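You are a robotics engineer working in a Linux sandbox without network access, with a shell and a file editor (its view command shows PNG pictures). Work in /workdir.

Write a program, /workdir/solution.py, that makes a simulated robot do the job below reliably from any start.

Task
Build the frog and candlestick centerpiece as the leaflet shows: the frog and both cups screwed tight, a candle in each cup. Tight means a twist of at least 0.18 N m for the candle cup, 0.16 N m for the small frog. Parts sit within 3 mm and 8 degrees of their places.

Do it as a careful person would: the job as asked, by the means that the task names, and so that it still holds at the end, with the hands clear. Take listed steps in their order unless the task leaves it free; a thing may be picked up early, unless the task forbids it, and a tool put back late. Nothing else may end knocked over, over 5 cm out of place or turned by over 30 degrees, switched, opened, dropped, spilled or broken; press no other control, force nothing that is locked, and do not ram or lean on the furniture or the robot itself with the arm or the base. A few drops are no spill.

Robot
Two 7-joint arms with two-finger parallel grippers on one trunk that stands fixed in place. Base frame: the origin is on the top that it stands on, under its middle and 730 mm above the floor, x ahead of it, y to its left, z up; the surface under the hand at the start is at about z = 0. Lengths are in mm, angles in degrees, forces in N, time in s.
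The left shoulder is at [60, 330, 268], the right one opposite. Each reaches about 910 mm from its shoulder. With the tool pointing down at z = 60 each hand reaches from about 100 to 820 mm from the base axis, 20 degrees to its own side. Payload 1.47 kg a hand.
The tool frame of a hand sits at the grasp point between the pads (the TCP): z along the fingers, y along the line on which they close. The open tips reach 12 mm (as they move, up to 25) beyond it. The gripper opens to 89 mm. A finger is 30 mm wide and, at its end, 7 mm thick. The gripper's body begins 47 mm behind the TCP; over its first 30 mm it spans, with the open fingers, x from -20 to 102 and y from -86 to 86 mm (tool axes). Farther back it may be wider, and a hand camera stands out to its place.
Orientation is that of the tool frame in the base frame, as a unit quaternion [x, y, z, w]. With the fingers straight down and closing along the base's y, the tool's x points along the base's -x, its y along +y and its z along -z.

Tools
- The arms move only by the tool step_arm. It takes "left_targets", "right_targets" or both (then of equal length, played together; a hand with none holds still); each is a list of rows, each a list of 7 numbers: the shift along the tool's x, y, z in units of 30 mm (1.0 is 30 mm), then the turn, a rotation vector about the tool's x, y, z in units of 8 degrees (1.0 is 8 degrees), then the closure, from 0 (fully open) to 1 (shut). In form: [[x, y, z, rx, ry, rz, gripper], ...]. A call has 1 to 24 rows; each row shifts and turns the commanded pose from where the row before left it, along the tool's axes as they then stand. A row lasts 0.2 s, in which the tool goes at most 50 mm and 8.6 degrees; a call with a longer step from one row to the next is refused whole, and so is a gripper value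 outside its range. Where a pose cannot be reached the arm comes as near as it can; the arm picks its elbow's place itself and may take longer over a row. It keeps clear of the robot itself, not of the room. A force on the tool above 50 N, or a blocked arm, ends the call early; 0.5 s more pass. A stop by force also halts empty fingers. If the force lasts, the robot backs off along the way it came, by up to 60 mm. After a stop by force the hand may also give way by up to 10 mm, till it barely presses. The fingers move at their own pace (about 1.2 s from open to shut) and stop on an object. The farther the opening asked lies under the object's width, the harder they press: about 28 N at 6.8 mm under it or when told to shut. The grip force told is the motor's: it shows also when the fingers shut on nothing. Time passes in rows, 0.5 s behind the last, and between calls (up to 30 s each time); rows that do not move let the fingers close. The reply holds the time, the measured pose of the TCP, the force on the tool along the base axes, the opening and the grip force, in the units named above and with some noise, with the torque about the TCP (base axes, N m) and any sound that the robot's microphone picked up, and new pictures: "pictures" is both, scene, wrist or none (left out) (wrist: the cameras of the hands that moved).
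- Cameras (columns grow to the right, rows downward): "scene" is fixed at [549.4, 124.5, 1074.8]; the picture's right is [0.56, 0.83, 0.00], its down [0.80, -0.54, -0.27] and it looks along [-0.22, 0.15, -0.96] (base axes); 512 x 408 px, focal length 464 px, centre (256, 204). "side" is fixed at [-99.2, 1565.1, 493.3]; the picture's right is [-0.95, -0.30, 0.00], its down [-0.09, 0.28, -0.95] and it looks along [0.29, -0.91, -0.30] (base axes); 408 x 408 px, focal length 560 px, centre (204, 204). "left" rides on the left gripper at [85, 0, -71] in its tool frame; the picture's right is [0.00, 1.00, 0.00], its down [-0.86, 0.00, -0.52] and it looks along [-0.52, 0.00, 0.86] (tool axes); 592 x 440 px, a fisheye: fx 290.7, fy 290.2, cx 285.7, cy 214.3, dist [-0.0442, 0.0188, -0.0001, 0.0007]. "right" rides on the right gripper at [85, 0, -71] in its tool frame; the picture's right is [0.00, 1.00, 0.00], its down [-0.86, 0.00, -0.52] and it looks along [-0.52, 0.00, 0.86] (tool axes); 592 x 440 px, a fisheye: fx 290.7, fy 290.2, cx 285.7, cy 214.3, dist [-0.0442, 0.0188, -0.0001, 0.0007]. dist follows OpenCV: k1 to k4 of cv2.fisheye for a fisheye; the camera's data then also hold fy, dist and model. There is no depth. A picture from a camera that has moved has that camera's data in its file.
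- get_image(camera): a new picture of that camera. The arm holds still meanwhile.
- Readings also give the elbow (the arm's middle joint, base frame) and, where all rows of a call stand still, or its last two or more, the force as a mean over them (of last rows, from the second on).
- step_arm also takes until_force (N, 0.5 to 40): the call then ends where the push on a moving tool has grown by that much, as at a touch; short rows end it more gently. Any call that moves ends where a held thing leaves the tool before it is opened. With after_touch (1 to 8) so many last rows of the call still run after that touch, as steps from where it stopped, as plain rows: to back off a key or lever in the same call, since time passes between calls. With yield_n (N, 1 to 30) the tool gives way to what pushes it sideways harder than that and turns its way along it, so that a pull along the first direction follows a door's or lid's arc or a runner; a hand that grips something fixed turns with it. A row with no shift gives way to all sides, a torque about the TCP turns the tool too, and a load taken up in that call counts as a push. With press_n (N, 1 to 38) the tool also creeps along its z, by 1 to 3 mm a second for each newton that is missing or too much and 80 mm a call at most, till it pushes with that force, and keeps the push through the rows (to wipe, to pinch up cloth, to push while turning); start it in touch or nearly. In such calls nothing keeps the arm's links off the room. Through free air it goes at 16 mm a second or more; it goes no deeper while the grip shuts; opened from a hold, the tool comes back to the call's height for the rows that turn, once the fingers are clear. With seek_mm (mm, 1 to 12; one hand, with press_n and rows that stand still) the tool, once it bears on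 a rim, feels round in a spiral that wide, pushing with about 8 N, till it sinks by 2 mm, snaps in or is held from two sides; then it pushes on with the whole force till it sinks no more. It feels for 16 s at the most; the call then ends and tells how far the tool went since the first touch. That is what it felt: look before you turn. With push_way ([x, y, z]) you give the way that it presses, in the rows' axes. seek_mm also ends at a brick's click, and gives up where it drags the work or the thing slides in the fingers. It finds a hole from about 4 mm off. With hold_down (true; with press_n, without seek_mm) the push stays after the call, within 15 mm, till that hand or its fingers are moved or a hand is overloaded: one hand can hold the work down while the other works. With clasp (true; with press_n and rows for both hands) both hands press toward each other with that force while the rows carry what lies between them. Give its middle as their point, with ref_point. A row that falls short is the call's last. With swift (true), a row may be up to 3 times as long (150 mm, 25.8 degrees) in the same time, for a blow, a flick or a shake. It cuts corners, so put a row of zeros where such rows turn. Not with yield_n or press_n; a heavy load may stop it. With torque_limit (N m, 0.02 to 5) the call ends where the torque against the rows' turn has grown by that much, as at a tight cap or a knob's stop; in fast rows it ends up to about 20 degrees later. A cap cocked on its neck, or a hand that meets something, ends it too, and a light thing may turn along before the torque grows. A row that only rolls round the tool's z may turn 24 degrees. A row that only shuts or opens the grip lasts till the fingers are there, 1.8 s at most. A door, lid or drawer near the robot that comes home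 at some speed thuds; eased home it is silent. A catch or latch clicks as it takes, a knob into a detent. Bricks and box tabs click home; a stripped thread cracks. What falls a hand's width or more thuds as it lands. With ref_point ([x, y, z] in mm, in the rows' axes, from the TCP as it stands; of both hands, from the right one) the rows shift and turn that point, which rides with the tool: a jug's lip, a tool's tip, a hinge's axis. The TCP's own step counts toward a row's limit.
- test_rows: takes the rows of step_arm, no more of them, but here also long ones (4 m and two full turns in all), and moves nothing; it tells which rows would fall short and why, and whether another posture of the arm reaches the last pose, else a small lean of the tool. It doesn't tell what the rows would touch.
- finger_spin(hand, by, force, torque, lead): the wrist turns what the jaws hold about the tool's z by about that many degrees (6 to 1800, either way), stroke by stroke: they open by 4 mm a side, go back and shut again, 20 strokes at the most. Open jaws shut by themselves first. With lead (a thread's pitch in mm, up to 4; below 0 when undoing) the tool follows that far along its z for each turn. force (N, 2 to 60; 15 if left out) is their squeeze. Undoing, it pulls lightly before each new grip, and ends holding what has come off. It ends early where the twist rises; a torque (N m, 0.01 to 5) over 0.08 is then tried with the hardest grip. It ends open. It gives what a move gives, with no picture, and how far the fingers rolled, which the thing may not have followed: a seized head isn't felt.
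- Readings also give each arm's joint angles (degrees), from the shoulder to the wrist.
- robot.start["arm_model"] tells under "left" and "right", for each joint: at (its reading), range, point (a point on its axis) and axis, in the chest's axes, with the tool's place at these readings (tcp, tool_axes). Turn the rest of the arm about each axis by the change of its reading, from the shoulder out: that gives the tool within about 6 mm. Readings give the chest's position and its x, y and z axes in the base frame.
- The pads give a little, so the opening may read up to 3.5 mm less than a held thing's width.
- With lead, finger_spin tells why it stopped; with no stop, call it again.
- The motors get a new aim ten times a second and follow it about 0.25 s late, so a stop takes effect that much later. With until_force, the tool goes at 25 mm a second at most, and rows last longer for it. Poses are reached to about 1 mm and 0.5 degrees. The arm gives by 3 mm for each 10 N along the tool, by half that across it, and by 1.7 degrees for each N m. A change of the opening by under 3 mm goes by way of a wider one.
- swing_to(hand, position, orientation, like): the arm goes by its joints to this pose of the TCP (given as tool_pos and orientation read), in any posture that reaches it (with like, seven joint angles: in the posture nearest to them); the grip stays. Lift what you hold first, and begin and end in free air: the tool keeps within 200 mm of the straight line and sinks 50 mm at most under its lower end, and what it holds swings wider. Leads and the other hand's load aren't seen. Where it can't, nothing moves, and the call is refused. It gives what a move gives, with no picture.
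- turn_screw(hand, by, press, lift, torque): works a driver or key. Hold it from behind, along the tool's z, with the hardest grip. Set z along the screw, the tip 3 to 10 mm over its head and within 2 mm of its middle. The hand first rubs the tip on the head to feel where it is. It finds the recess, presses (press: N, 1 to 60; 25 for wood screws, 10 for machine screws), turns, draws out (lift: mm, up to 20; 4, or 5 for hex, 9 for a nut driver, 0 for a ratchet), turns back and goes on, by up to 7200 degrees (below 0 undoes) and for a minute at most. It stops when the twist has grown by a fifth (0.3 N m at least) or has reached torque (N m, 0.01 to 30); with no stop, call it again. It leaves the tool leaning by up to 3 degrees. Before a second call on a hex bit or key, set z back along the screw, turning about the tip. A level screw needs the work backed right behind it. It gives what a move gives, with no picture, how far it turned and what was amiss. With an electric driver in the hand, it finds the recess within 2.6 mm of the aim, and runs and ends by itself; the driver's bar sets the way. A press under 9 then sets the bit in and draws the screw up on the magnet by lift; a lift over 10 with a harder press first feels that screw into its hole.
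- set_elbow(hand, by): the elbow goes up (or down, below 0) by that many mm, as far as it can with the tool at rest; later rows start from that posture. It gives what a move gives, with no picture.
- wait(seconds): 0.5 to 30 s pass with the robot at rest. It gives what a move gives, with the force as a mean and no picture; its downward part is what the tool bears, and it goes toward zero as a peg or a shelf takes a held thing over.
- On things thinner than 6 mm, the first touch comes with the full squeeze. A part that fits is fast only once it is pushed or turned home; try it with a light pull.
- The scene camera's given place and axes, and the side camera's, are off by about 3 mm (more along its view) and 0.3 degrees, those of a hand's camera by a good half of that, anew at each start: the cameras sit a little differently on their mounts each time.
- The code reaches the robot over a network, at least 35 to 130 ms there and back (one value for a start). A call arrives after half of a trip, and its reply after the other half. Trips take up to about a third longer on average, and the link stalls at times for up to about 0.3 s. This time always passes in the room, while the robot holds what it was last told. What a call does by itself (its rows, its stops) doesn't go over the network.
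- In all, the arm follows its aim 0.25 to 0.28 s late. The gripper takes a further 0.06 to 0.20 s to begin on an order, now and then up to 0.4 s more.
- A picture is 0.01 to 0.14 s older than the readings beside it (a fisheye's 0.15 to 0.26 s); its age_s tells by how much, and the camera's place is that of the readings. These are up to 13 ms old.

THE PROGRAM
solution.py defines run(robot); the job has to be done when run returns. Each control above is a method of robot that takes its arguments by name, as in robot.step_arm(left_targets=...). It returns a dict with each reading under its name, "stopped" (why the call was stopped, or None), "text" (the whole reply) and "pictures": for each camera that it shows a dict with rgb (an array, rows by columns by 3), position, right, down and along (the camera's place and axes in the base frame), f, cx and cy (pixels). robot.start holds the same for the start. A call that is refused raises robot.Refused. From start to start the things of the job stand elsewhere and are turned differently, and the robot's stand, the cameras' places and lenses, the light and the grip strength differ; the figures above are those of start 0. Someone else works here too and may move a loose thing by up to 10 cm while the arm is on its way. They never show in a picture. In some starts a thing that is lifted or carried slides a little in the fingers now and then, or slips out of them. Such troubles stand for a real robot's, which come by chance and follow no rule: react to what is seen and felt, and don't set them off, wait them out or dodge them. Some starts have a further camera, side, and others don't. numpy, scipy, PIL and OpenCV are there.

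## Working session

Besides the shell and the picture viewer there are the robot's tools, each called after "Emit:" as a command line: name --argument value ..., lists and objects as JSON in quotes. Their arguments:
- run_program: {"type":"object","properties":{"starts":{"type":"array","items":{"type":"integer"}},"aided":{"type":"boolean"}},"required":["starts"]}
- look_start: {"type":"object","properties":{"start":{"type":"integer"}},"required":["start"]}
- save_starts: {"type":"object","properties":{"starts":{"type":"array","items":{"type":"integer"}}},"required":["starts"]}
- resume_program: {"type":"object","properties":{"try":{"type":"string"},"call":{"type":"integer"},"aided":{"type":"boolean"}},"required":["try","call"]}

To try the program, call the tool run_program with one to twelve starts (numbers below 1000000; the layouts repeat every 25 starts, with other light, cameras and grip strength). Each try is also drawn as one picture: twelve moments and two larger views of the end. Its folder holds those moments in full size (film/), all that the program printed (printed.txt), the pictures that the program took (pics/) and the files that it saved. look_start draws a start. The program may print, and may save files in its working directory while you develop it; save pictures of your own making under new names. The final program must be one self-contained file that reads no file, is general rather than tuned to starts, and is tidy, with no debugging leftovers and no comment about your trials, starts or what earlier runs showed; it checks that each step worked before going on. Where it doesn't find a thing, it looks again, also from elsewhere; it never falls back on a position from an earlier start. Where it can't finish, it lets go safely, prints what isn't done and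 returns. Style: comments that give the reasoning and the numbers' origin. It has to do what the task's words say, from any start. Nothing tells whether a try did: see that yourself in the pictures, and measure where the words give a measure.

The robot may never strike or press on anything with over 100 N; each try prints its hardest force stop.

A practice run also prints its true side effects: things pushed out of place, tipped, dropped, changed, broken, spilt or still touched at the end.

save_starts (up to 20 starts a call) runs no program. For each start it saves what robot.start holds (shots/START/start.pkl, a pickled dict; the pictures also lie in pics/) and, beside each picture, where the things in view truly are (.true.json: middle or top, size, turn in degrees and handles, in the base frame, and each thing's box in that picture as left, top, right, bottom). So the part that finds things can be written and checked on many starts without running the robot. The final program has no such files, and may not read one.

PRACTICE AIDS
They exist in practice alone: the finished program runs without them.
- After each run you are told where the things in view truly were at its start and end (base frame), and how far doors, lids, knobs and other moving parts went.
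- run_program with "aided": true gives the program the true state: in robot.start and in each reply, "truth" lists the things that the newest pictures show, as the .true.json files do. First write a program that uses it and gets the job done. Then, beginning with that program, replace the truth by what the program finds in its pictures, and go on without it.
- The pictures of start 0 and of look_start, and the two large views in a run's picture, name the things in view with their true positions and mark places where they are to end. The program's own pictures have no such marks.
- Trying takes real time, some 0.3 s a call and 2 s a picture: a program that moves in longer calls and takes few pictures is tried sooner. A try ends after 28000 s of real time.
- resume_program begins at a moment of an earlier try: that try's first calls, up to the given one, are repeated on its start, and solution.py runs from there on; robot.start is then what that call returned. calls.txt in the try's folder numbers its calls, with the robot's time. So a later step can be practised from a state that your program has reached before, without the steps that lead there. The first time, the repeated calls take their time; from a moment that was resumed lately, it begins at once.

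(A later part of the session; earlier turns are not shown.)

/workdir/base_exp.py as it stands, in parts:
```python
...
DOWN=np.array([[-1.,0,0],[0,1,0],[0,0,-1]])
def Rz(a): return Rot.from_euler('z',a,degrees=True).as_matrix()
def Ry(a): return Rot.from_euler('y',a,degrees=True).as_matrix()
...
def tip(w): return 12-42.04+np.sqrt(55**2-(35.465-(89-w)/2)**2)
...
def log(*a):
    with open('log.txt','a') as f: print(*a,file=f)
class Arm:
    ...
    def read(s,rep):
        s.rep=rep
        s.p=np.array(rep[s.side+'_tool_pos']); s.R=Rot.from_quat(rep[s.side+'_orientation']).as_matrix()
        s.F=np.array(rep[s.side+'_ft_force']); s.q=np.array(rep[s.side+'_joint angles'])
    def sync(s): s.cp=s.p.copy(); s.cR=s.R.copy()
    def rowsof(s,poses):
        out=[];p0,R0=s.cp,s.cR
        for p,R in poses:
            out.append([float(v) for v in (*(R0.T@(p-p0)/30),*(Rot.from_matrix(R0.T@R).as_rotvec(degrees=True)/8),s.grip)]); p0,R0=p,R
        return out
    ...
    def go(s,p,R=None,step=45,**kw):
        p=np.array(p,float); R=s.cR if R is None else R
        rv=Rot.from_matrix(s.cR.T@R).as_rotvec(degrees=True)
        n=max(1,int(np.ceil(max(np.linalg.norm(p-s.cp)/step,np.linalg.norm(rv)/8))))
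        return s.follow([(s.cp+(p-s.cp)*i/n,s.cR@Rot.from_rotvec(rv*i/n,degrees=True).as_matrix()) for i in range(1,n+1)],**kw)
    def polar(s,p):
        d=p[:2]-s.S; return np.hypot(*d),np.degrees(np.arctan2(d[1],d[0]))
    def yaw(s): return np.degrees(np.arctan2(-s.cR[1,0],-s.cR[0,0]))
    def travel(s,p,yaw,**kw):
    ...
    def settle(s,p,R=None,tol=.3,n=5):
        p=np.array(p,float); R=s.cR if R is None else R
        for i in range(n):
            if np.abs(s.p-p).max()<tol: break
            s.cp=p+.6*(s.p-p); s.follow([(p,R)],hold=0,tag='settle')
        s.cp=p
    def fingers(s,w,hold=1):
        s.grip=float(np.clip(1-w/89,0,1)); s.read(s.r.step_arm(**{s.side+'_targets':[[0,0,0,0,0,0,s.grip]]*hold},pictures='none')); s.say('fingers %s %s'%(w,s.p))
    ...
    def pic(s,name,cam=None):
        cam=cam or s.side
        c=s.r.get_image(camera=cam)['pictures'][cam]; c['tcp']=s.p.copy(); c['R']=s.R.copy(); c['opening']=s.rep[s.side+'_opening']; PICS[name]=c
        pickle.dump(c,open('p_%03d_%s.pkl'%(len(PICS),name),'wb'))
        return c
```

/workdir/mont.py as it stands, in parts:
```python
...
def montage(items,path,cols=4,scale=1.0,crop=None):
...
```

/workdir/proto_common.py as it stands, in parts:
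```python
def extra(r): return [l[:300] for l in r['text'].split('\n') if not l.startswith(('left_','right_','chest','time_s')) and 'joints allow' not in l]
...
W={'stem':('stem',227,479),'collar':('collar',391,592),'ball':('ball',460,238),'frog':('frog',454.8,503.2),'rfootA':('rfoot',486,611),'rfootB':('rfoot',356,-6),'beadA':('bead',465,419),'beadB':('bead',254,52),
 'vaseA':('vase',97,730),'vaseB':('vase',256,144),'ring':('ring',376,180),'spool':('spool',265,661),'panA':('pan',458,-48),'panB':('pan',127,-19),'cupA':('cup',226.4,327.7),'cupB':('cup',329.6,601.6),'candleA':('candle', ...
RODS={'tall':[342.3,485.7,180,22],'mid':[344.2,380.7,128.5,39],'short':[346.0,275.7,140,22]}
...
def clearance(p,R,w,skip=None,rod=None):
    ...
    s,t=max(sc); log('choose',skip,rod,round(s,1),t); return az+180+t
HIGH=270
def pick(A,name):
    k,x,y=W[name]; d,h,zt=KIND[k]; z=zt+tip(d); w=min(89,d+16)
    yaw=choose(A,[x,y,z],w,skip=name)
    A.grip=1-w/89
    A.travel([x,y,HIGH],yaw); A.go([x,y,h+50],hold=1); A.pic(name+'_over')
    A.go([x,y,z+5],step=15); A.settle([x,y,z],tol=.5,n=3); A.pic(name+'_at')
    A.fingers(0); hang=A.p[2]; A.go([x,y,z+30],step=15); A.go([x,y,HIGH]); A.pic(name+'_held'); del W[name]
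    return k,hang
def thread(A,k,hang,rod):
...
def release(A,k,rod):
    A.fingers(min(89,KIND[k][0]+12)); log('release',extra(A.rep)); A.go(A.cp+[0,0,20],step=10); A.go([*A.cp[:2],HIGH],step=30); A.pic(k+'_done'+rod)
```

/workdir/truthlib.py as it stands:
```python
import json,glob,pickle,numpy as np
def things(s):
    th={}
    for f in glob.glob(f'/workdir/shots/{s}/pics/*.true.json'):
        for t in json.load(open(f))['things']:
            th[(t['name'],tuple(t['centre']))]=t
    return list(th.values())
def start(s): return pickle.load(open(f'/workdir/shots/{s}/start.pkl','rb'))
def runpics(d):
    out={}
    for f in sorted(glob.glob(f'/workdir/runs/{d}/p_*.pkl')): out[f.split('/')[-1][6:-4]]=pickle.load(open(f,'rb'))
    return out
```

View /workdir/view/a.png

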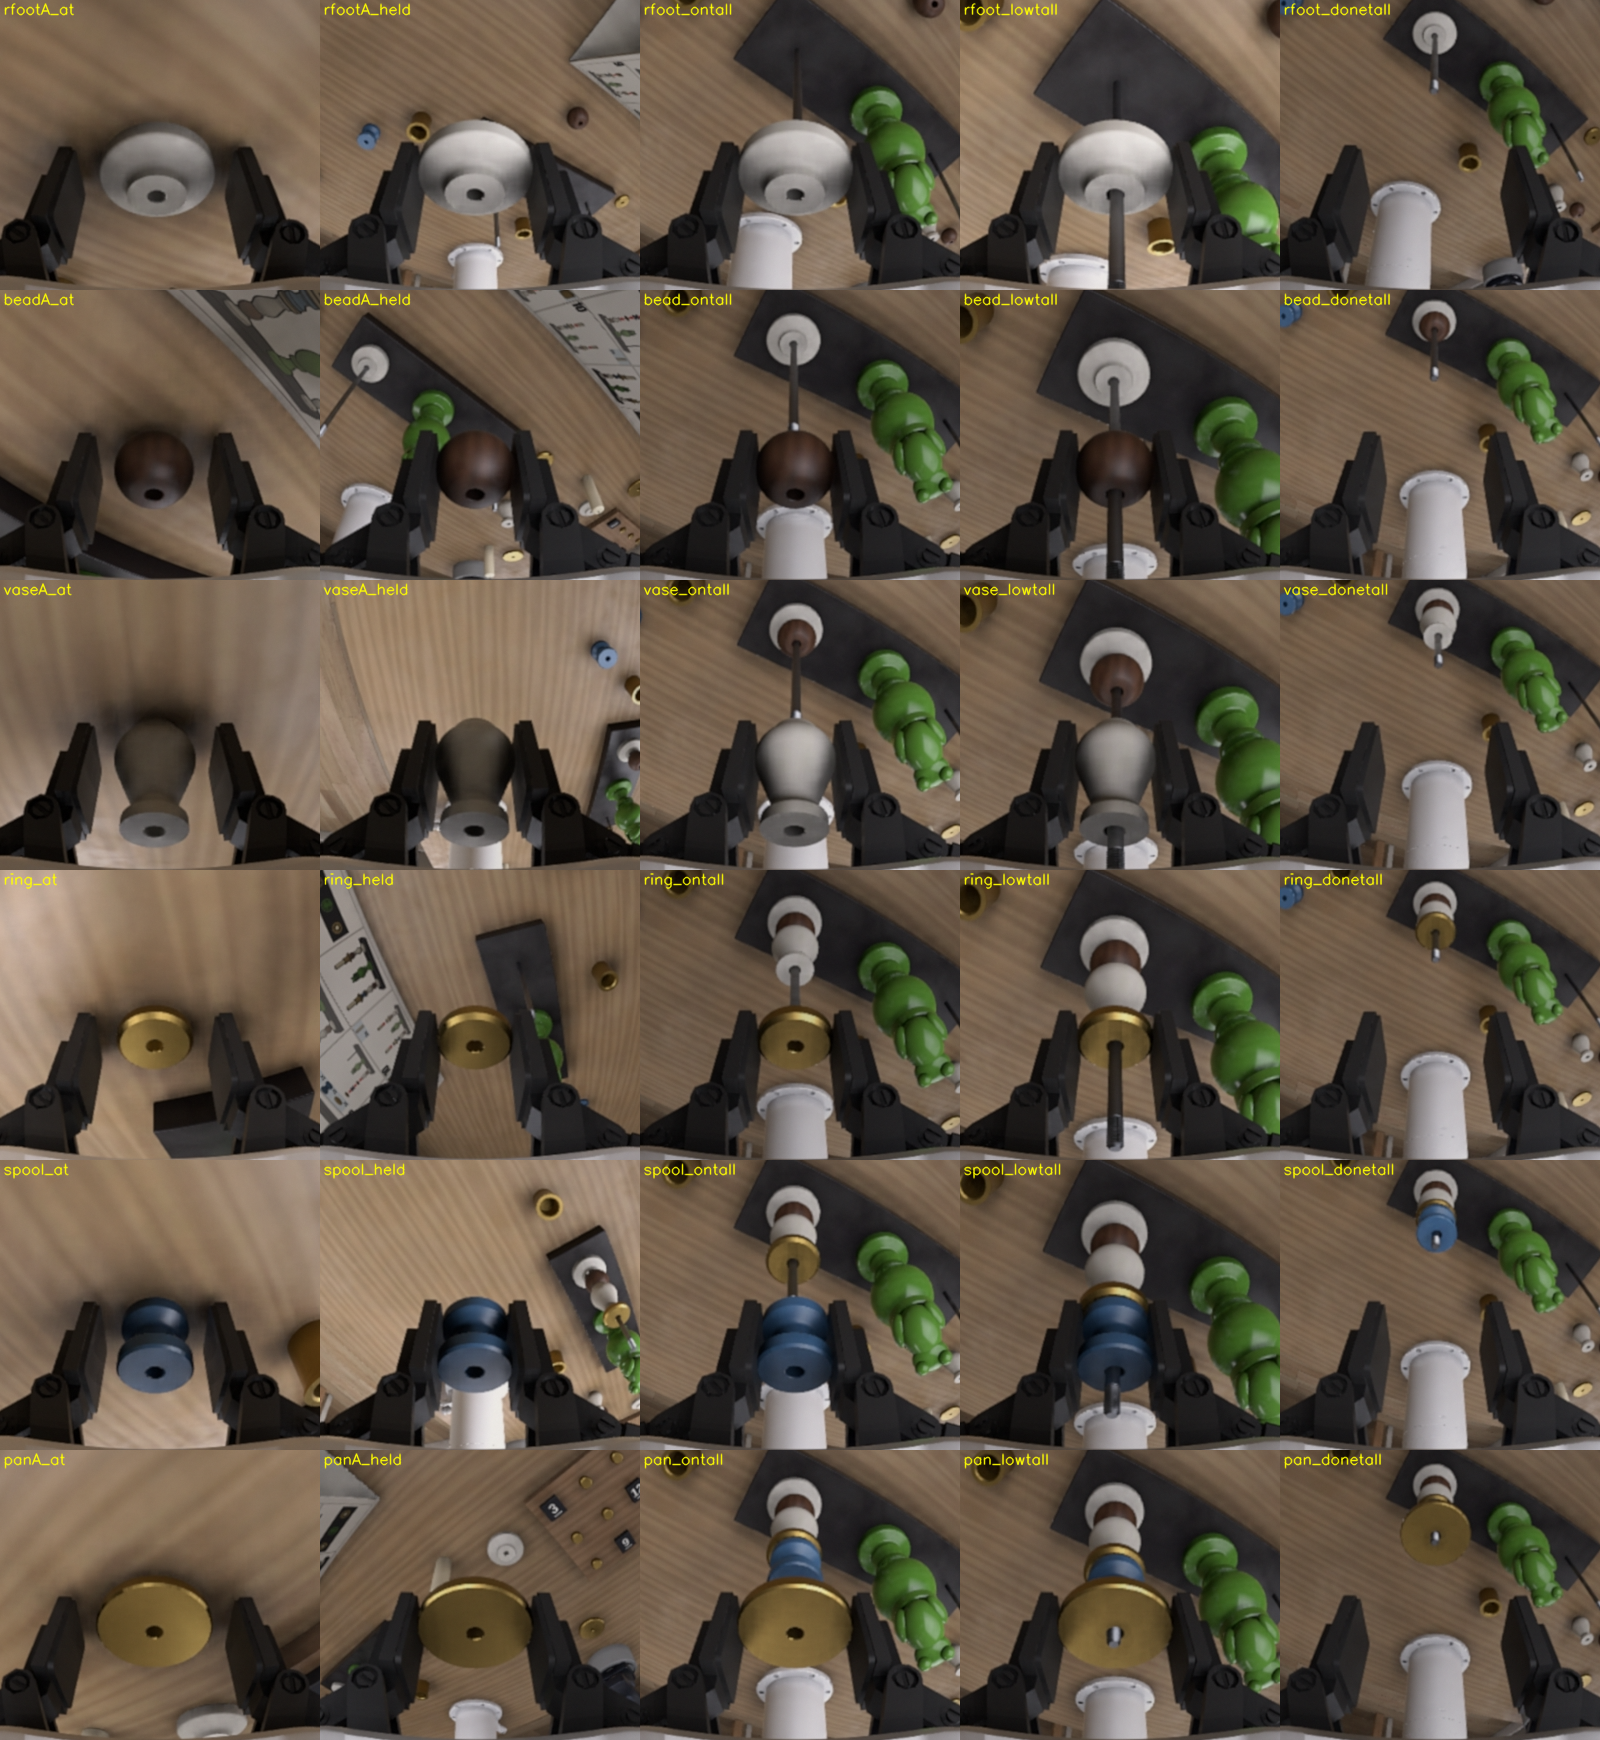

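```bash
cd /workdir; cat >> proto_common.py <<'EOF'
def call(A,rows,**kw):
    r=A.r.step_arm(**{A.side+'_targets':rows},pictures='none',**kw); show(A,r); return r
def show(A,r):
    A.read(r); A.sync(); log('call',r['time_s'],A.p,'yaw %.1f'%(A.yaw()),'F',A.F,'T',r[A.side+'_torque'],r[A.side+'_opening'],A.q[6],extra(r))
def screw(A,k,hang,rod):
    x,y,t,h=RODS[rod]; az=A.polar(np.array([x,y]))[1]
    A.travel([x,y,HIGH],az+180+110); A.go([x,y,t+hang+8]); A.settle([x,y,t+hang+4],tol=.5,n=3); A.pic(k+'_on'+rod)
    A.go([x,y,t+hang-9],step=3,until_force=3); log('touch bottom',A.p[2]-hang)
    call(A,[[0,0,0,0,0,0,1]]*3,press_n=5,seek_mm=4); log('seek bottom',A.p[2]-hang)
    call(A,[[0,0,0,0,0,1.25,1]]*22,press_n=4,torque_limit=.15,yield_n=2); log('turned bottom',A.p[2]-hang)
    p=A.p.copy(); A.go(A.p+[0,0,4],step=1,until_force=3); A.sync(); log('pull',A.p-p); A.pic(k+'_started'+rod)
    for i in range(2):
        r=A.r.finger_spin(hand=A.side,by=1800,force=15,torque=.3,lead=.9); show(A,r); A.grip=1-r[A.side+'_opening']/89; log('spin bottom',A.p[2]-hang); A.pic(k+'_spun%d'%i+rod)
        if r['stopped']: break
    A.go(A.cp+[0,0,40],step=10); A.go([*A.cp[:2],HIGH],step=30); A.pic(k+'_done'+rod)
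EOF
cat base_exp.py proto_common.py > solution.py; cat >> solution.py <<'EOF'
def run(robot):
    L=Arm(robot,'left')
    for n in ('stem','collar','ball','frog','rfootA','beadA','vaseA','ring','spool','panA'): del W[n]
    RODS['mid'][2:]=[178,178]; RODS['tall'][:]=[342,485.3,180,171]; RODS['short'][:2]=[345.5,275.3]
    for n,rod in (('rfootB','short'),('vaseB','short'),('beadB','short'),('panB','short')):
        k,hang=pick(L,n)
        if L.rep['left_opening']<10: print('missed',n); return
        thread(L,k,hang,rod); release(L,k,rod)
    # leaning grasp of the cup beside the column, set down, regrasp
    k,x,y=W.pop('cupA'); a=12; d=32
    def pose(xy,yaw,h):
        R=Rz(yaw)@Ry(-a)@DOWN; return np.array([*xy,h+8+8*np.sin(np.radians(a))])-R@[7,0,tip(d)],R
    L.grip=1-50/89; L.travel([x+60,y-60,HIGH],180-50); L.go([x+20,y-30,HIGH]); 
    p,R=pose((x,y),180-50,0); log('clear',clearance(p,R,50)); log(robot.test_rows(left_targets=L.rowsof([(p+[0,0,60],R),(p,R)]))['text'][:200])
    L.go(p+[0,0,HIGH-60],R); L.go(p+[0,0,60],R,hold=1); L.pic('cup_over'); L.go(p+[0,0,5],step=15); L.settle(p,tol=.5,n=3); L.pic('cup_at'); L.fingers(0); L.go(p+[0,0,100],step=20); L.pic('cup_held')
    spot=(230,120); p,R=pose(spot,130,0)
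    L.go(p+[0,0,100],R); L.go(p+[0,0,8],step=20); L.go(p+[0,0,-4],step=2,until_force=3); L.fingers(50); L.go(p+[0,0,70],step=15); L.pic('cup_put')
    L.go([*spot,HIGH],Rz(130)@DOWN)
    W['cupA']=('cup',*spot)
    for n,rod in (('cupA','tall'),('cupB','short')):
        k,hang=pick(L,n); screw(L,k,hang,rod)
EOF
sed -i 's/^HIGH=270/HIGH=280/' solution.py
```

```text
(no output)
```

Emit:
resume_program --try "014_start0" --call 400

```text
start 0: the program ran to its end; ended at 957 s after 180 calls; force stops 0; side effects: none; picture: runs/015_start0/film.png
truly, at the start (base frame, mm): three-rod base middle [345.0, 381.0, 90.0], turned -89.0 degrees; round foot middle [486.0, 611.0, 9.0], turned -21.0 degrees; ball bead middle [254.0, 52.0, 15.0], turned -145.0 degrees; vase spindle middle [97.0, 730.0, 26.0], turned -47.0 degrees; spacer ring middle [376.0, 180.0, 5.0], turned 165.0 degrees; spool spindle middle [265.0, 661.0, 15.0], turned 180.0 degrees; drip pan middle [458.0, -48.0, 6.0], turned -61.0 degrees; finial foot middle [155.0, 126.0, 9.0], turned 28.0 degrees; tapered stem middle [227.0, 479.0, 11.0], turned 47.0 degrees; finial collar middle [391.0, 592.0, 5.0], turned 175.0 degrees; finial ball middle [460.0, 238.0, 25.0], turned 100.0 degrees; round foot middle [356.0, -6.0, 9.0], turned -115.0 degrees; vase spindle middle [256.0, 144.0, 26.0], turned -159.0 degrees; ball bead middle [465.0, 419.0, 15.0], turned 72.0 degrees; drip pan middle [127.0, -19.0, 6.0], turned 166.0 degrees; short candle middle [397.0, 74.0, 44.0], turned -28.0 degrees
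truly, at the end (base frame, mm): three-rod base middle [343.0, 382.0, 90.0], turned -90.0 degrees; round foot middle [343.0, 486.0, 31.0], turned -20.0 degrees; ball bead middle [344.0, 277.0, 106.0], turned -122.0 degrees; vase spindle middle [344.0, 486.0, 95.0], turned -100.0 degrees; spacer ring middle [376.0, 180.0, 5.0], turned 165.0 degrees; spool spindle middle [265.0, 661.0, 15.0], turned 180.0 degrees; drip pan middle [458.0, -48.0, 6.0], turned -61.0 degrees; finial foot middle [343.0, 382.0, 30.0], turned 153.0 degrees; tapered stem middle [343.0, 382.0, 50.0], turned 13.0 degrees; finial collar middle [343.0, 382.0, 66.0], turned 153.0 degrees; finial ball middle [343.0, 382.0, 96.0], turned 123.0 degrees; round foot middle [343.0, 276.0, 31.0], turned -84.0 degrees; vase spindle middle [343.0, 276.0, 66.0], turned -149.0 degrees; ball bead middle [344.0, 487.0, 55.0], turned 78.0 degrees; drip pan middle [343.0, 276.0, 126.0], turned -157.0 degrees; short candle middle [397.0, 74.0, 44.0], turned -28.0 degrees
```

```bash
cd /workdir; wc -l runs/014_start0/calls.txt; tail -2 runs/014_start0/calls.txt; sed -n '398,402p' runs/015_start0/calls.txt; grep -E 'fingers|touch|seek|direct|release|call|bottom|pull|clear|row' runs/015_start0/log.txt | cut -c1-260 | sed 's/real [0-9.]* //'
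```

```text
400 runs/014_start0/calls.txt
399 519.8 s step_arm
400 519.9 s get_image
398 536.4 s step_arm
399 537.6 s step_arm
400 537.7 s get_image
401 541.3 s step_arm
402 543.1 s step_arm
l fingers 0 [356.   -6.2  24.8] t 548.8 F [-0.6, -0.3, 0.1] T [0.01, 0.04, 0.0] op 48.7 27.1 q [ 20 134  -1] 
l go [345.5 275.3 156.8] err [-0.8 -0.1  6.2] [-0.3 -0.   0. ] t 559.1 F [0.8, -0.4, -0.4] T [0.01, -0.05, -0.01] op 48.7 27.0 q [  2 157 -21] ["stopped in row 4 (left hand): the force on the tool changed by as much as was asked; the commanded pose no
touch at 138.2
seek 571.7 [344.8 274.7 112.6] bottom 87.8 []
l fingers 62 [343.3 274.2 110.8] t 573.2 F [-0.2, 0.4, -0.5] T [0.0, 0.0, -0.02] op 61.7 0.1 q [  2 162 -21] 
release []
l fingers 0 [256.3 144.4  30.5] t 584.7 F [0.0, -1.1, 0.1] T [-0.01, -0.01, 0.0] op 34.4 27.9 q [ 27 169 -11] 
direct [345.  274.6  98.6] bottom 68.1
l fingers 47 [344.9 274.6  98.7] t 598.6 F [0.1, -0.6, -0.3] T [0.0, 0.0, 0.02] op 46.6 0.2 q [  2 163 -21] 
release []
l fingers 0 [253.7  52.5  29.2] t 610.5 F [0.6, -0.3, -0.1] T [0.01, 0.0, 0.01] op 33.6 27.8 q [ 33 156   1] 
l go [345.5 275.3 161.2] err [0.3 1.4 6.9] [-0.2 -0.2 -0.4] t 620.1 F [-1.1, -0.3, 0.3] T [-0.03, 0.04, -0.02] op 33.6 27.4 q [  2 156 -21] ["stopped in row 4 (left hand): the force on the tool changed by as much as was asked; the commanded pose now l
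touch at 138.9
seek 626.8 [345.3 275.6 121.3] bottom 92.1 ['the left tool went since the first touch: [-0.9, -0.6, -46.7]', 'stopped in row 3 (left hand): it sank and bears again, or is held from two sides; the commanded pose is now the measured one']
l fingers 46 [345.3 275.6 121.2] t 628.1 F [-0.1, -0.4, 0.0] T [-0.01, 0.02, 0.01] op 46.2 0.0 q [  3 161 -21] 
release []
l fingers 0 [126.6 -19.   25.1] t 641.4 F [0.0, 0.2, 0.6] T [0.02, 0.01, -0.05] op 49.9 27.5 q [ 56 152  31] 
l go [345.5 275.3 157.1] err [ 0.5 -0.6  6.5] [-0.2  0.   0.1] t 652.1 F [-0.8, 1.3, 1.4] T [-0.02, -0.02, -0.03] op 49.9 27.4 q [  7 157 -14] ["stopped in row 4 (left hand): the force on the tool changed by as much as was asked; the commanded pose no
touch at 138.5
seek 655.8 [345.4 274.9 145.9] bottom 120.80000000000001 ['the left tool went since the first touch: [-0.7, 0.4, -17.5]', 'stopped in row 3 (left hand): it sank and bears again, or is held from two sides; the commanded pose is now the measured one']
l fingers 62 [345.4 274.8 145.9] t 656.9 F [-0.7, -0.6, 0.2] T [0.0, 0.02, -0.02] op 61.9 0.0 q [  8 159 -14] 
release []
clear 11.60651601694537
every row is in reach
l fingers 0 [225.8 328.6  35.2] t 669.9 F [0.7, 0.2, 0.2] T [0.03, 0.01, -0.02] op 31.0 28.0 q [-15 181 -24] 
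l go [228.9 121.3  31.1] err [-1.5  0.6  4.1] [0.1 0.  0.2] t 678.2 F [-0.6, 0.0, 0.8] T [-0.02, 0.0, 0.03] op 31.0 28.2 q [ 10 160   0] ["stopped in row 6 (left hand): the force on the tool changed by as much as was asked; the commanded pose now lies
l fingers 50 [227.4 121.9  35.2] t 679.4 F [0.4, 0.4, 0.7] T [0.01, 0.01, 0.01] op 50.2 0.1 q [ 10 160   0] 
l fingers 0 [230.1 119.5  33.5] t 691.0 F [0.1, -0.6, 0.0] T [0.0, 0.05, -0.03] op 31.2 28.0 q [ 12 169  -4] 
l go [342.  485.3 204.5] err [ 0.8 -0.7  8.5] [0.3 0.  0.1] t 704.2 F [-0.1, -0.3, 0.1] T [0.01, -0.01, 0.04] op 31.2 27.6 q [ -2 146 111] ["stopped in row 4 (left hand): the force on the tool changed by as much as was asked; the commanded pose now li
touch bottom 179.5
call 711.7 [338.3 487.5 208.2] yaw -41.2 F [ 0.5 -1.7  1.2] T [0.0, -0.03, -0.02] 31.2 110.5 ['the left tool went since the first touch: [-4.1, 2.1, -4.9]', 'stopped in row 3 (left hand): it sank and bears again, or is held from two sides; the commanded pose i
seek bottom 174.7
call 716.7 [341.9 481.7 207.3] yaw 98.6 F [-5.7 -2.7  5.9] T [0.01, -0.04, 0.03] 31.2 -88.5 []
turned bottom 173.8
l go [341.9 481.7 211.3] err [-0.3 -0.1 -4. ] [0.2 0.  0.2] t 717.7 F [-3.2, -3.0, 1.8] T [-0.01, -0.13, 0.02] op 31.2 27.6 q [-38 146 -89] ["stopped in row 2 (left hand): the force on the tool changed by as much as was asked; the commanded pose now l
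pull [-0.3 -0.1  0. ]
call 782.3 [343.4 486.7 205. ] yaw -12.9 F [ 0.2  0.3 -0.5] T [0.02, -0.04, -0.02] 46.2 -175.5 ['fingers rolled: 1010.0', 'strokes: 7']
spin bottom 171.5
call 818.4 [344.4 486.5 205.4] yaw -175.8 F [-0.3 -0.8 -1.4] T [0.0, 0.0, 0.01] 46.2 -10.9 ['fingers rolled: 197.0', 'strokes: 4', 'stopped: the twist at the wrist rose to the torque asked for']
spin bottom 171.9
l fingers 0 [329.4 601.3  33.3] t 830.0 F [0.4, 0.3, 3.2] T [-0.02, 0.01, -0.01] op 31.0 28.1 q [-34 147  -8] 
l go [345.5 275.3 164.3] err [-0.4  0.4  5. ] [-0.1  0.1  0.1] t 840.0 F [-0.2, -0.4, 0.2] T [0.03, 0.01, -0.01] op 31.0 27.9 q [ 14 156 102] ["stopped in row 5 (left hand): the force on the tool changed by as much as was asked; the commanded pose now
touch bottom 136.0
call 847.6 [346.3 275.5 169.2] yaw -81.1 F [ 1.9 -4.5 -0.4] T [-0.01, -0.06, -0.01] 31.0 102.0 ['the left tool went since the first touch: [1.1, -0.2, 0.0]', 'stopped in row 3 (left hand): it sank and bears again, or is held from two sides; the commanded pose 
seek bottom 135.89999999999998
call 852.6 [346.7 276.7 168.5] yaw 59.0 F [ 0.7 -0.9  5. ] T [-0.09, -0.15, 0.03] 31.0 -95.1 []
turned bottom 135.2
l go [346.7 276.7 172.5] err [-0.1  0.  -4. ] [ 0.2 -0.   0.1] t 853.7 F [3.0, 2.8, 0.4] T [-0.02, -0.04, 0.04] op 31.0 27.5 q [-27 156 -95] ["stopped in row 3 (left hand): the force on the tool changed by as much as was asked; the commanded pose now 
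pull [-0.1  0.   0. ]
call 918.2 [343.6 276.6 166.1] yaw -41.3 F [ 0.2  0.5 -1.1] T [0.0, 0.0, -0.01] 45.9 -175.1 ['fingers rolled: 1000.0', 'strokes: 7']
spin bottom 132.8
call 953.6 [343.6 276.7 165.2] yaw 128.8 F [-0.1 -0.4  0.5] T [0.03, 0.01, -0.01] 46.7 -31.7 ['fingers rolled: 232.0', 'strokes: 4', 'stopped: the twist at the wrist rose to the torque asked for']
spin bottom 131.89999999999998
```

View /workdir/runs/015_start0/film.png

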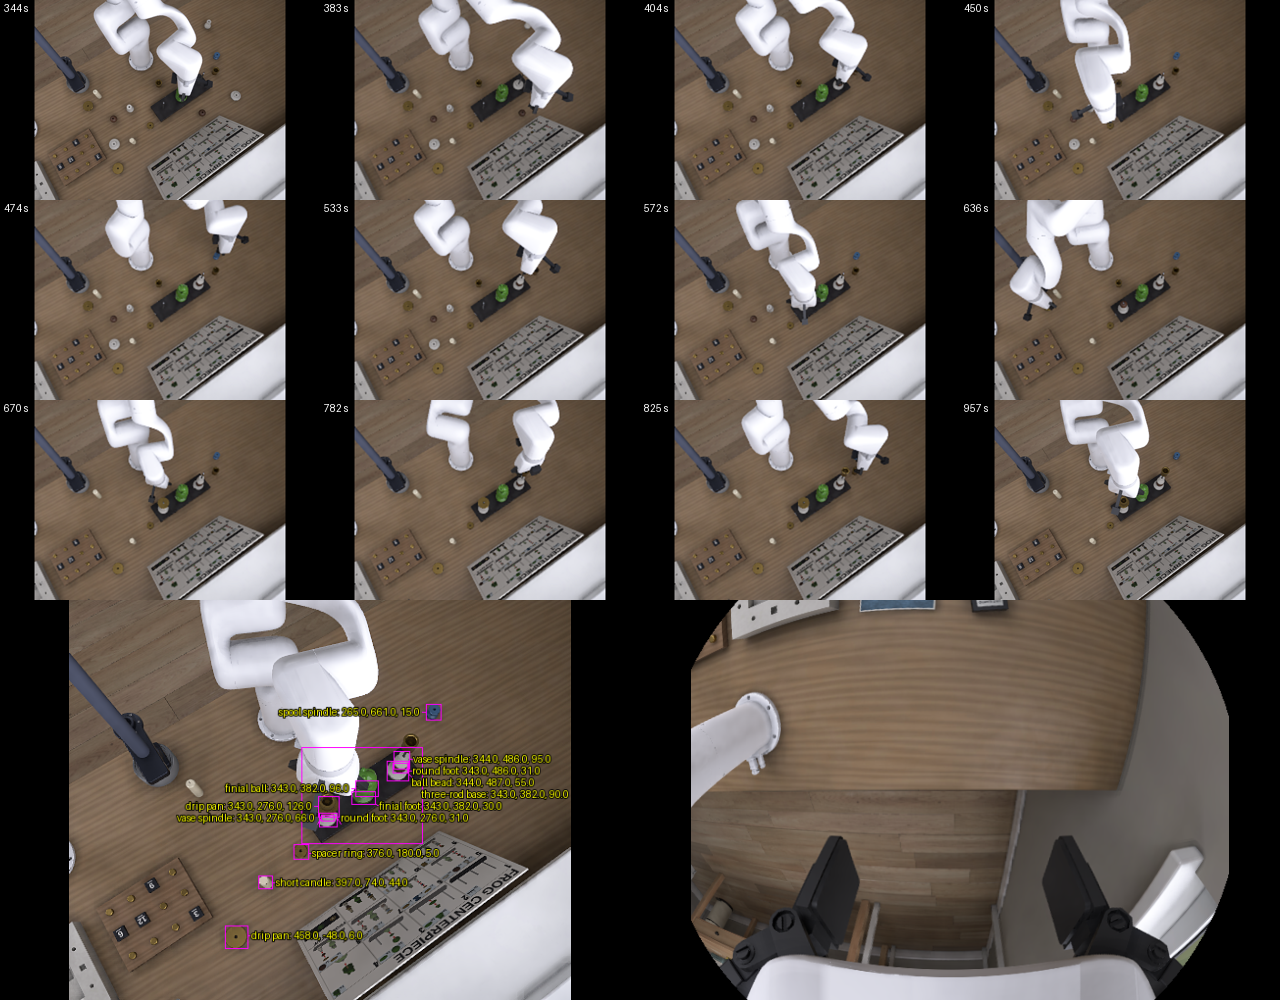

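```bash
cd /workdir; cat base_exp.py proto_common.py > solution.py; cat >> solution.py <<'EOF'
def run(robot):
    L=Arm(robot,'left'); Rr=Arm(robot,'right')
    L.go([*L.p[:2],330]); Rr.go([*Rr.p[:2],330]); Rr.travel([60,-700,330],-180)
    RODS['short'][:2]=[346,275.7]
    k,hang=pick(L,'cupB'); screw(L,k,hang,'short')
    k,hang=pick(L,'candleA')
    x,y=RODS['short'][:2]; top=132+34
    L.travel([x,y,300],170); L.go([x,y,top+hang+10]); L.settle([x+1.2,y,top+hang+6],tol=.5,n=3); L.pic('candle_on')
    L.go([x+1.2,y,top+hang-10],step=3,until_force=3); log('touch bottom',L.p[2]-hang); L.pic('candle_touch')
    call(L,[[0,0,0,0,0,0,1]]*3,press_n=5,seek_mm=4); log('seek bottom',L.p[2]-hang); L.pic('candle_seek')
    for f in (5,10,15,20):
        call(L,[[0,0,0,0,0,0,1]]*12,press_n=f); log('press',f,'bottom',L.p[2]-hang)
    L.pic('candle_pressed')
    p=L.p.copy(); L.go(L.p+[0,0,6],step=1,until_force=2); L.sync(); log('pull',L.p-p)
    call(L,[[0,0,0,0,0,0,1]]*12,press_n=8); log('bottom',L.p[2]-hang)
    L.fingers(40); L.go(L.cp+[0,0,50],step=12); L.pic('candle_done'); L.pic('side','side'); L.go([x,y,330])
    RODS['short'][2]=240
    global HIGH; HIGH=330
    k,hang=pick(L,'frog'); 
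    x,y,t,h=RODS['mid']; L.travel([x,y,HIGH],190); L.pic('end')
EOF
sed -i 's/^HIGH=270/HIGH=280/; s/^    global HIGH; HIGH=330/    globals()["HIGH"]=330/' solution.py; python3 - <<'EOF'
s=open('/workdir/solution.py').read()
a=s.index("    RODS['short'][2]=240")
s=s[:a]
s=s.replace("    k,hang=pick(L,'cupB');","    k,hang=pick(L,'frog'); RODS['mid'][2]=128; screw(L,k,hang,'mid',-20); L.travel([345,381,230],180); L.pic('frogface'); L.go([345,381,HIGH])\n    k,hang=pick(L,'cupB');")
s=s.replace("def screw(A,k,hang,rod):","def screw(A,k,hang,rod,dt=0):").replace("az+180+110)","az+180+110+dt*4)").replace("[[0,0,0,0,0,1.25,1]]*22","[[0,0,0,0,0,1.25,1]]*(22+dt*4//10)")
open('/workdir/solution.py','w').write(s)
EOF
```

```text
(no output)
```

Emit:
run_program --starts '[0]'

```text
start 0: the program ran to its end; ended at 363 s after 101 calls; force stops 0; side effects: none; picture: runs/016_start0/film.png
truly, at the start (base frame, mm): three-rod base middle [345.0, 381.0, 90.0], turned -89.0 degrees; round foot middle [486.0, 611.0, 9.0], turned -21.0 degrees; ball bead middle [254.0, 52.0, 15.0], turned -145.0 degrees; vase spindle middle [97.0, 730.0, 26.0], turned -47.0 degrees; spacer ring middle [376.0, 180.0, 5.0], turned 165.0 degrees; spool spindle middle [265.0, 661.0, 15.0], turned 180.0 degrees; drip pan middle [458.0, -48.0, 6.0], turned -61.0 degrees; finial foot middle [155.0, 126.0, 9.0], turned 28.0 degrees; tapered stem middle [227.0, 479.0, 11.0], turned 47.0 degrees; finial collar middle [391.0, 592.0, 5.0], turned 175.0 degrees; finial ball middle [460.0, 238.0, 25.0], turned 100.0 degrees; round foot middle [356.0, -6.0, 9.0], turned -115.0 degrees; vase spindle middle [256.0, 144.0, 26.0], turned -159.0 degrees; ball bead middle [465.0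, 419.0, 15.0], turned 72.0 degrees; drip pan middle [127.0, -19.0, 6.0], turned 166.0 degrees; short candle middle [397.0, 74.0, 44.0], turned -28.0 degrees
truly, at the end (base frame, mm): three-rod base middle [343.0, 383.0, 90.0], turned -90.0 degrees; round foot middle [486.0, 611.0, 9.0], turned -21.0 degrees; ball bead middle [254.0, 52.0, 15.0], turned -145.0 degrees; vase spindle middle [97.0, 730.0, 26.0], turned -47.0 degrees; spacer ring middle [376.0, 180.0, 5.0], turned 165.0 degrees; spool spindle middle [265.0, 661.0, 15.0], turned 180.0 degrees; drip pan middle [458.0, -48.0, 6.0], turned -61.0 degrees; finial foot middle [155.0, 126.0, 9.0], turned 28.0 degrees; tapered stem middle [227.0, 479.0, 11.0], turned 47.0 degrees; finial collar middle [391.0, 592.0, 5.0], turned 175.0 degrees; finial ball middle [460.0, 238.0, 25.0], turned 100.0 degrees; round foot middle [356.0, -6.0, 9.0], turned -115.0 degrees; vase spindle middle [256.0, 144.0, 26.0], turned -159.0 degrees; ball bead middle [465.0, 419.0, 15.0], turned 72.0 degrees; drip pan middle [127.0, -19.0, 6.0], turned 166.0 degrees; short candle middle [344.0, 277.0, 189.0], turned -1.0 degrees
```

```bash
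cd /workdir; grep -E 'fingers|touch|seek|direct|release|call|bottom|pull|clear|row' runs/016_start0/log.txt | cut -c1-260 | sed 's/real [0-9.]* //'; python3 -c "
from truthlib import *; from mont import *
P=runpics('016_start0')
montage([(k,v['rgb'][100:390,130:450] if k!='side' else cv2.resize(v['rgb'][150:270,110:240],(320,290),interpolation=cv2.INTER_CUBIC)) for k,v in P.items()],'view/a.png',cols=6,scale=1.)"
```

```text
l fingers 0 [455.9 503.8  26.2] t 21.2 F [-1.3, -0.3, 0.8] T [-0.01, 0.01, -0.03] op 43.0 26.9 q [ 27 136  11] 
l go [344.2 380.7 145.2] err [-0.9 -0.2  9.4] [-0.1 -0.1  0.3] t 30.5 F [-0.1, -0.6, 0.8] T [0.02, -0.03, 0.02] op 43.0 27.4 q [ 36 157   8] ["stopped in row 4 (left hand): the force on the tool changed by as much as was asked; the commanded pose now 
touch bottom 128.4
call 37.1 [346.3 380.3 150.3] yaw -140.2 F [-0.1 -0.6  2.5] T [-0.01, -0.02, -0.06] 43.0 8.0 ['the left tool went since the first touch: [2.4, -0.4, -4.2]', 'stopped in row 3 (left hand): it sank and bears again, or is held from two sides; the commanded pose i
seek bottom 124.10000000000001
call 40.5 [343.1 380.  150.9] yaw 79.9 F [-3.6  1.8  3.6] T [0.02, 0.18, 0.01] 43.0 -113.5 []
turned bottom 124.7
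l go [343.1 380.  154.9] err [ 0.1  0.1 -4. ] [-0.1 -0.1  0.1] t 41.5 F [-2.5, 1.4, 1.7] T [0.01, 0.1, -0.04] op 43.0 26.8 q [   5  159 -114] ["stopped in row 2 (left hand): the force on the tool changed by as much as was asked; the commanded pose now
pull [0.1 0.1 0. ]
call 110.8 [345.3 381.2 146.8] yaw -20.9 F [ 0.1  0.4 -0.9] T [0.02, 0.01, -0.01] 63.4 -175.4 ['fingers rolled: 1000.0', 'strokes: 7']
spin bottom 120.60000000000001
call 174.7 [344.8 381.9 145.5] yaw 138.8 F [ 0.4  0.2 -0.8] T [0.02, -0.03, 0.04] 65.5 -40.7 ['fingers rolled: 539.0', 'strokes: 6', 'stopped: the twist at the wrist rose to the torque asked for']
spin bottom 119.3
l fingers 0 [329.4 601.5  32.8] t 189.7 F [-0.1, 1.0, 0.8] T [0.02, 0.02, -0.01] op 31.1 27.8 q [-33 147 -27] 
l go [346.  275.7 163.8] err [0.7 1.  8.8] [-0.   0.2  0.3] t 200.3 F [-1.1, -0.4, -0.1] T [0.01, 0.0, 0.02] op 31.1 27.2 q [ 17 156 100] ["stopped in row 4 (left hand): the force on the tool changed by as much as was asked; the commanded pose now lie
touch bottom 139.8
call 205.9 [345.3 277.  168.6] yaw -80.9 F [0.6 1.9 0.9] T [0.03, -0.03, -0.01] 31.1 100.3 ['the left tool went since the first touch: [-1.3, 0.4, -3.7]', 'stopped in row 3 (left hand): it sank and bears again, or is held from two sides; the commanded pose is 
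seek bottom 135.8
call 210.9 [345.6 277.5 167.9] yaw 59.1 F [ 2.  -1.   1.9] T [-0.02, -0.09, 0.03] 31.1 -96.4 []
turned bottom 135.10000000000002
l go [345.6 277.5 171.9] err [-0.2 -0.1 -4. ] [-0.1  0.1  0.1] t 212.1 F [0.1, -0.7, 1.3] T [-0.03, -0.03, -0.04] op 31.1 27.8 q [-25 156 -96] ["stopped in row 3 (left hand): the force on the tool changed by as much as was asked; the commanded pose no
pull [-0.2 -0.1  0. ]
call 276.7 [344.8 277.2 165.5] yaw -41.7 F [ 0.5 -0.1 -0.3] T [-0.03, -0.05, 0.03] 46.9 -175.5 ['fingers rolled: 1000.0', 'strokes: 7']
spin bottom 132.7
call 312.9 [344.6 277.  165.2] yaw 144.7 F [ 0.8 -0.3 -1. ] T [0.01, -0.01, 0.02] 46.9 -17.0 ['fingers rolled: 206.0', 'strokes: 4', 'stopped: the twist at the wrist rose to the torque asked for']
spin bottom 132.39999999999998
l fingers 0 [396.8  73.7  70.3] t 326.3 F [0.4, 0.1, 1.3] T [-0.01, 0.04, -0.02] op 21.9 28.0 q [  5 138   1] 
l go [347.2 275.7 226.3] err [0.  0.1 9.9] [0.1 0.1 0.1] t 335.8 F [0.7, -0.4, 0.4] T [0.0, 0.03, 0.0] op 21.9 27.9 q [ -9 148   6] ["stopped in row 5 (left hand): the force on the tool changed by as much as was asked; the commanded pose now lies on t
touch bottom 165.89999999999998
call 342.4 [344.4 277.6 215.2] yaw 169.8 F [ 0.9 -0.1  0.6] T [0.0, 0.02, 0.01] 21.9 5.4 ['the left tool went since the first touch: [-3.1, 1.8, -20.9]', 'stopped in row 3 (left hand): it sank and bears again, or is held from two sides; the commanded pose is n
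seek bottom 144.89999999999998
call 345.5 [344.7 277.5 215.1] yaw 169.9 F [-2.4 -0.2  4.4] T [0.0, 0.08, -0.01] 21.9 5.5 []
press 5 bottom 144.8
call 348.5 [344.9 277.5 215. ] yaw 169.9 F [-3.9  0.1  8.6] T [0.01, 0.17, -0.01] 21.9 5.4 []
press 10 bottom 144.7
call 351.5 [345.3 277.6 214.9] yaw 169.9 F [-6.7  0.9 14.7] T [0.04, 0.3, -0.03] 21.9 5.4 []
press 15 bottom 144.60000000000002
call 354.5 [345.5 277.7 214.8] yaw 169.8 F [-8.  -0.2 19.3] T [0.03, 0.33, 0.02] 21.9 5.3 []
press 20 bottom 144.5
l go [345.5 277.7 220.8] err [-0.2 -0.1 -5.7] [-0.  -0.1 -0.1] t 355.7 F [-0.6, -0.3, 1.4] T [0.01, 0.04, 0.0] op 21.9 28.5 q [ -9 150   5] ["stopped in row 2 (left hand): the force on the tool changed by as much as was asked; the commanded pose now l
pull [-0.2 -0.1  0.3]
call 358.7 [345.5 277.6 215. ] yaw 169.9 F [-3.6  1.   6.8] T [0.03, 0.1, 0.0] 21.9 5.3 []
bottom 144.7
l fingers 40 [345.3 277.6 215. ] t 360.3 F [-0.2, 0.3, -0.3] T [-0.01, 0.01, -0.02] op 39.6 0.0 q [ -9 150   5] 
```

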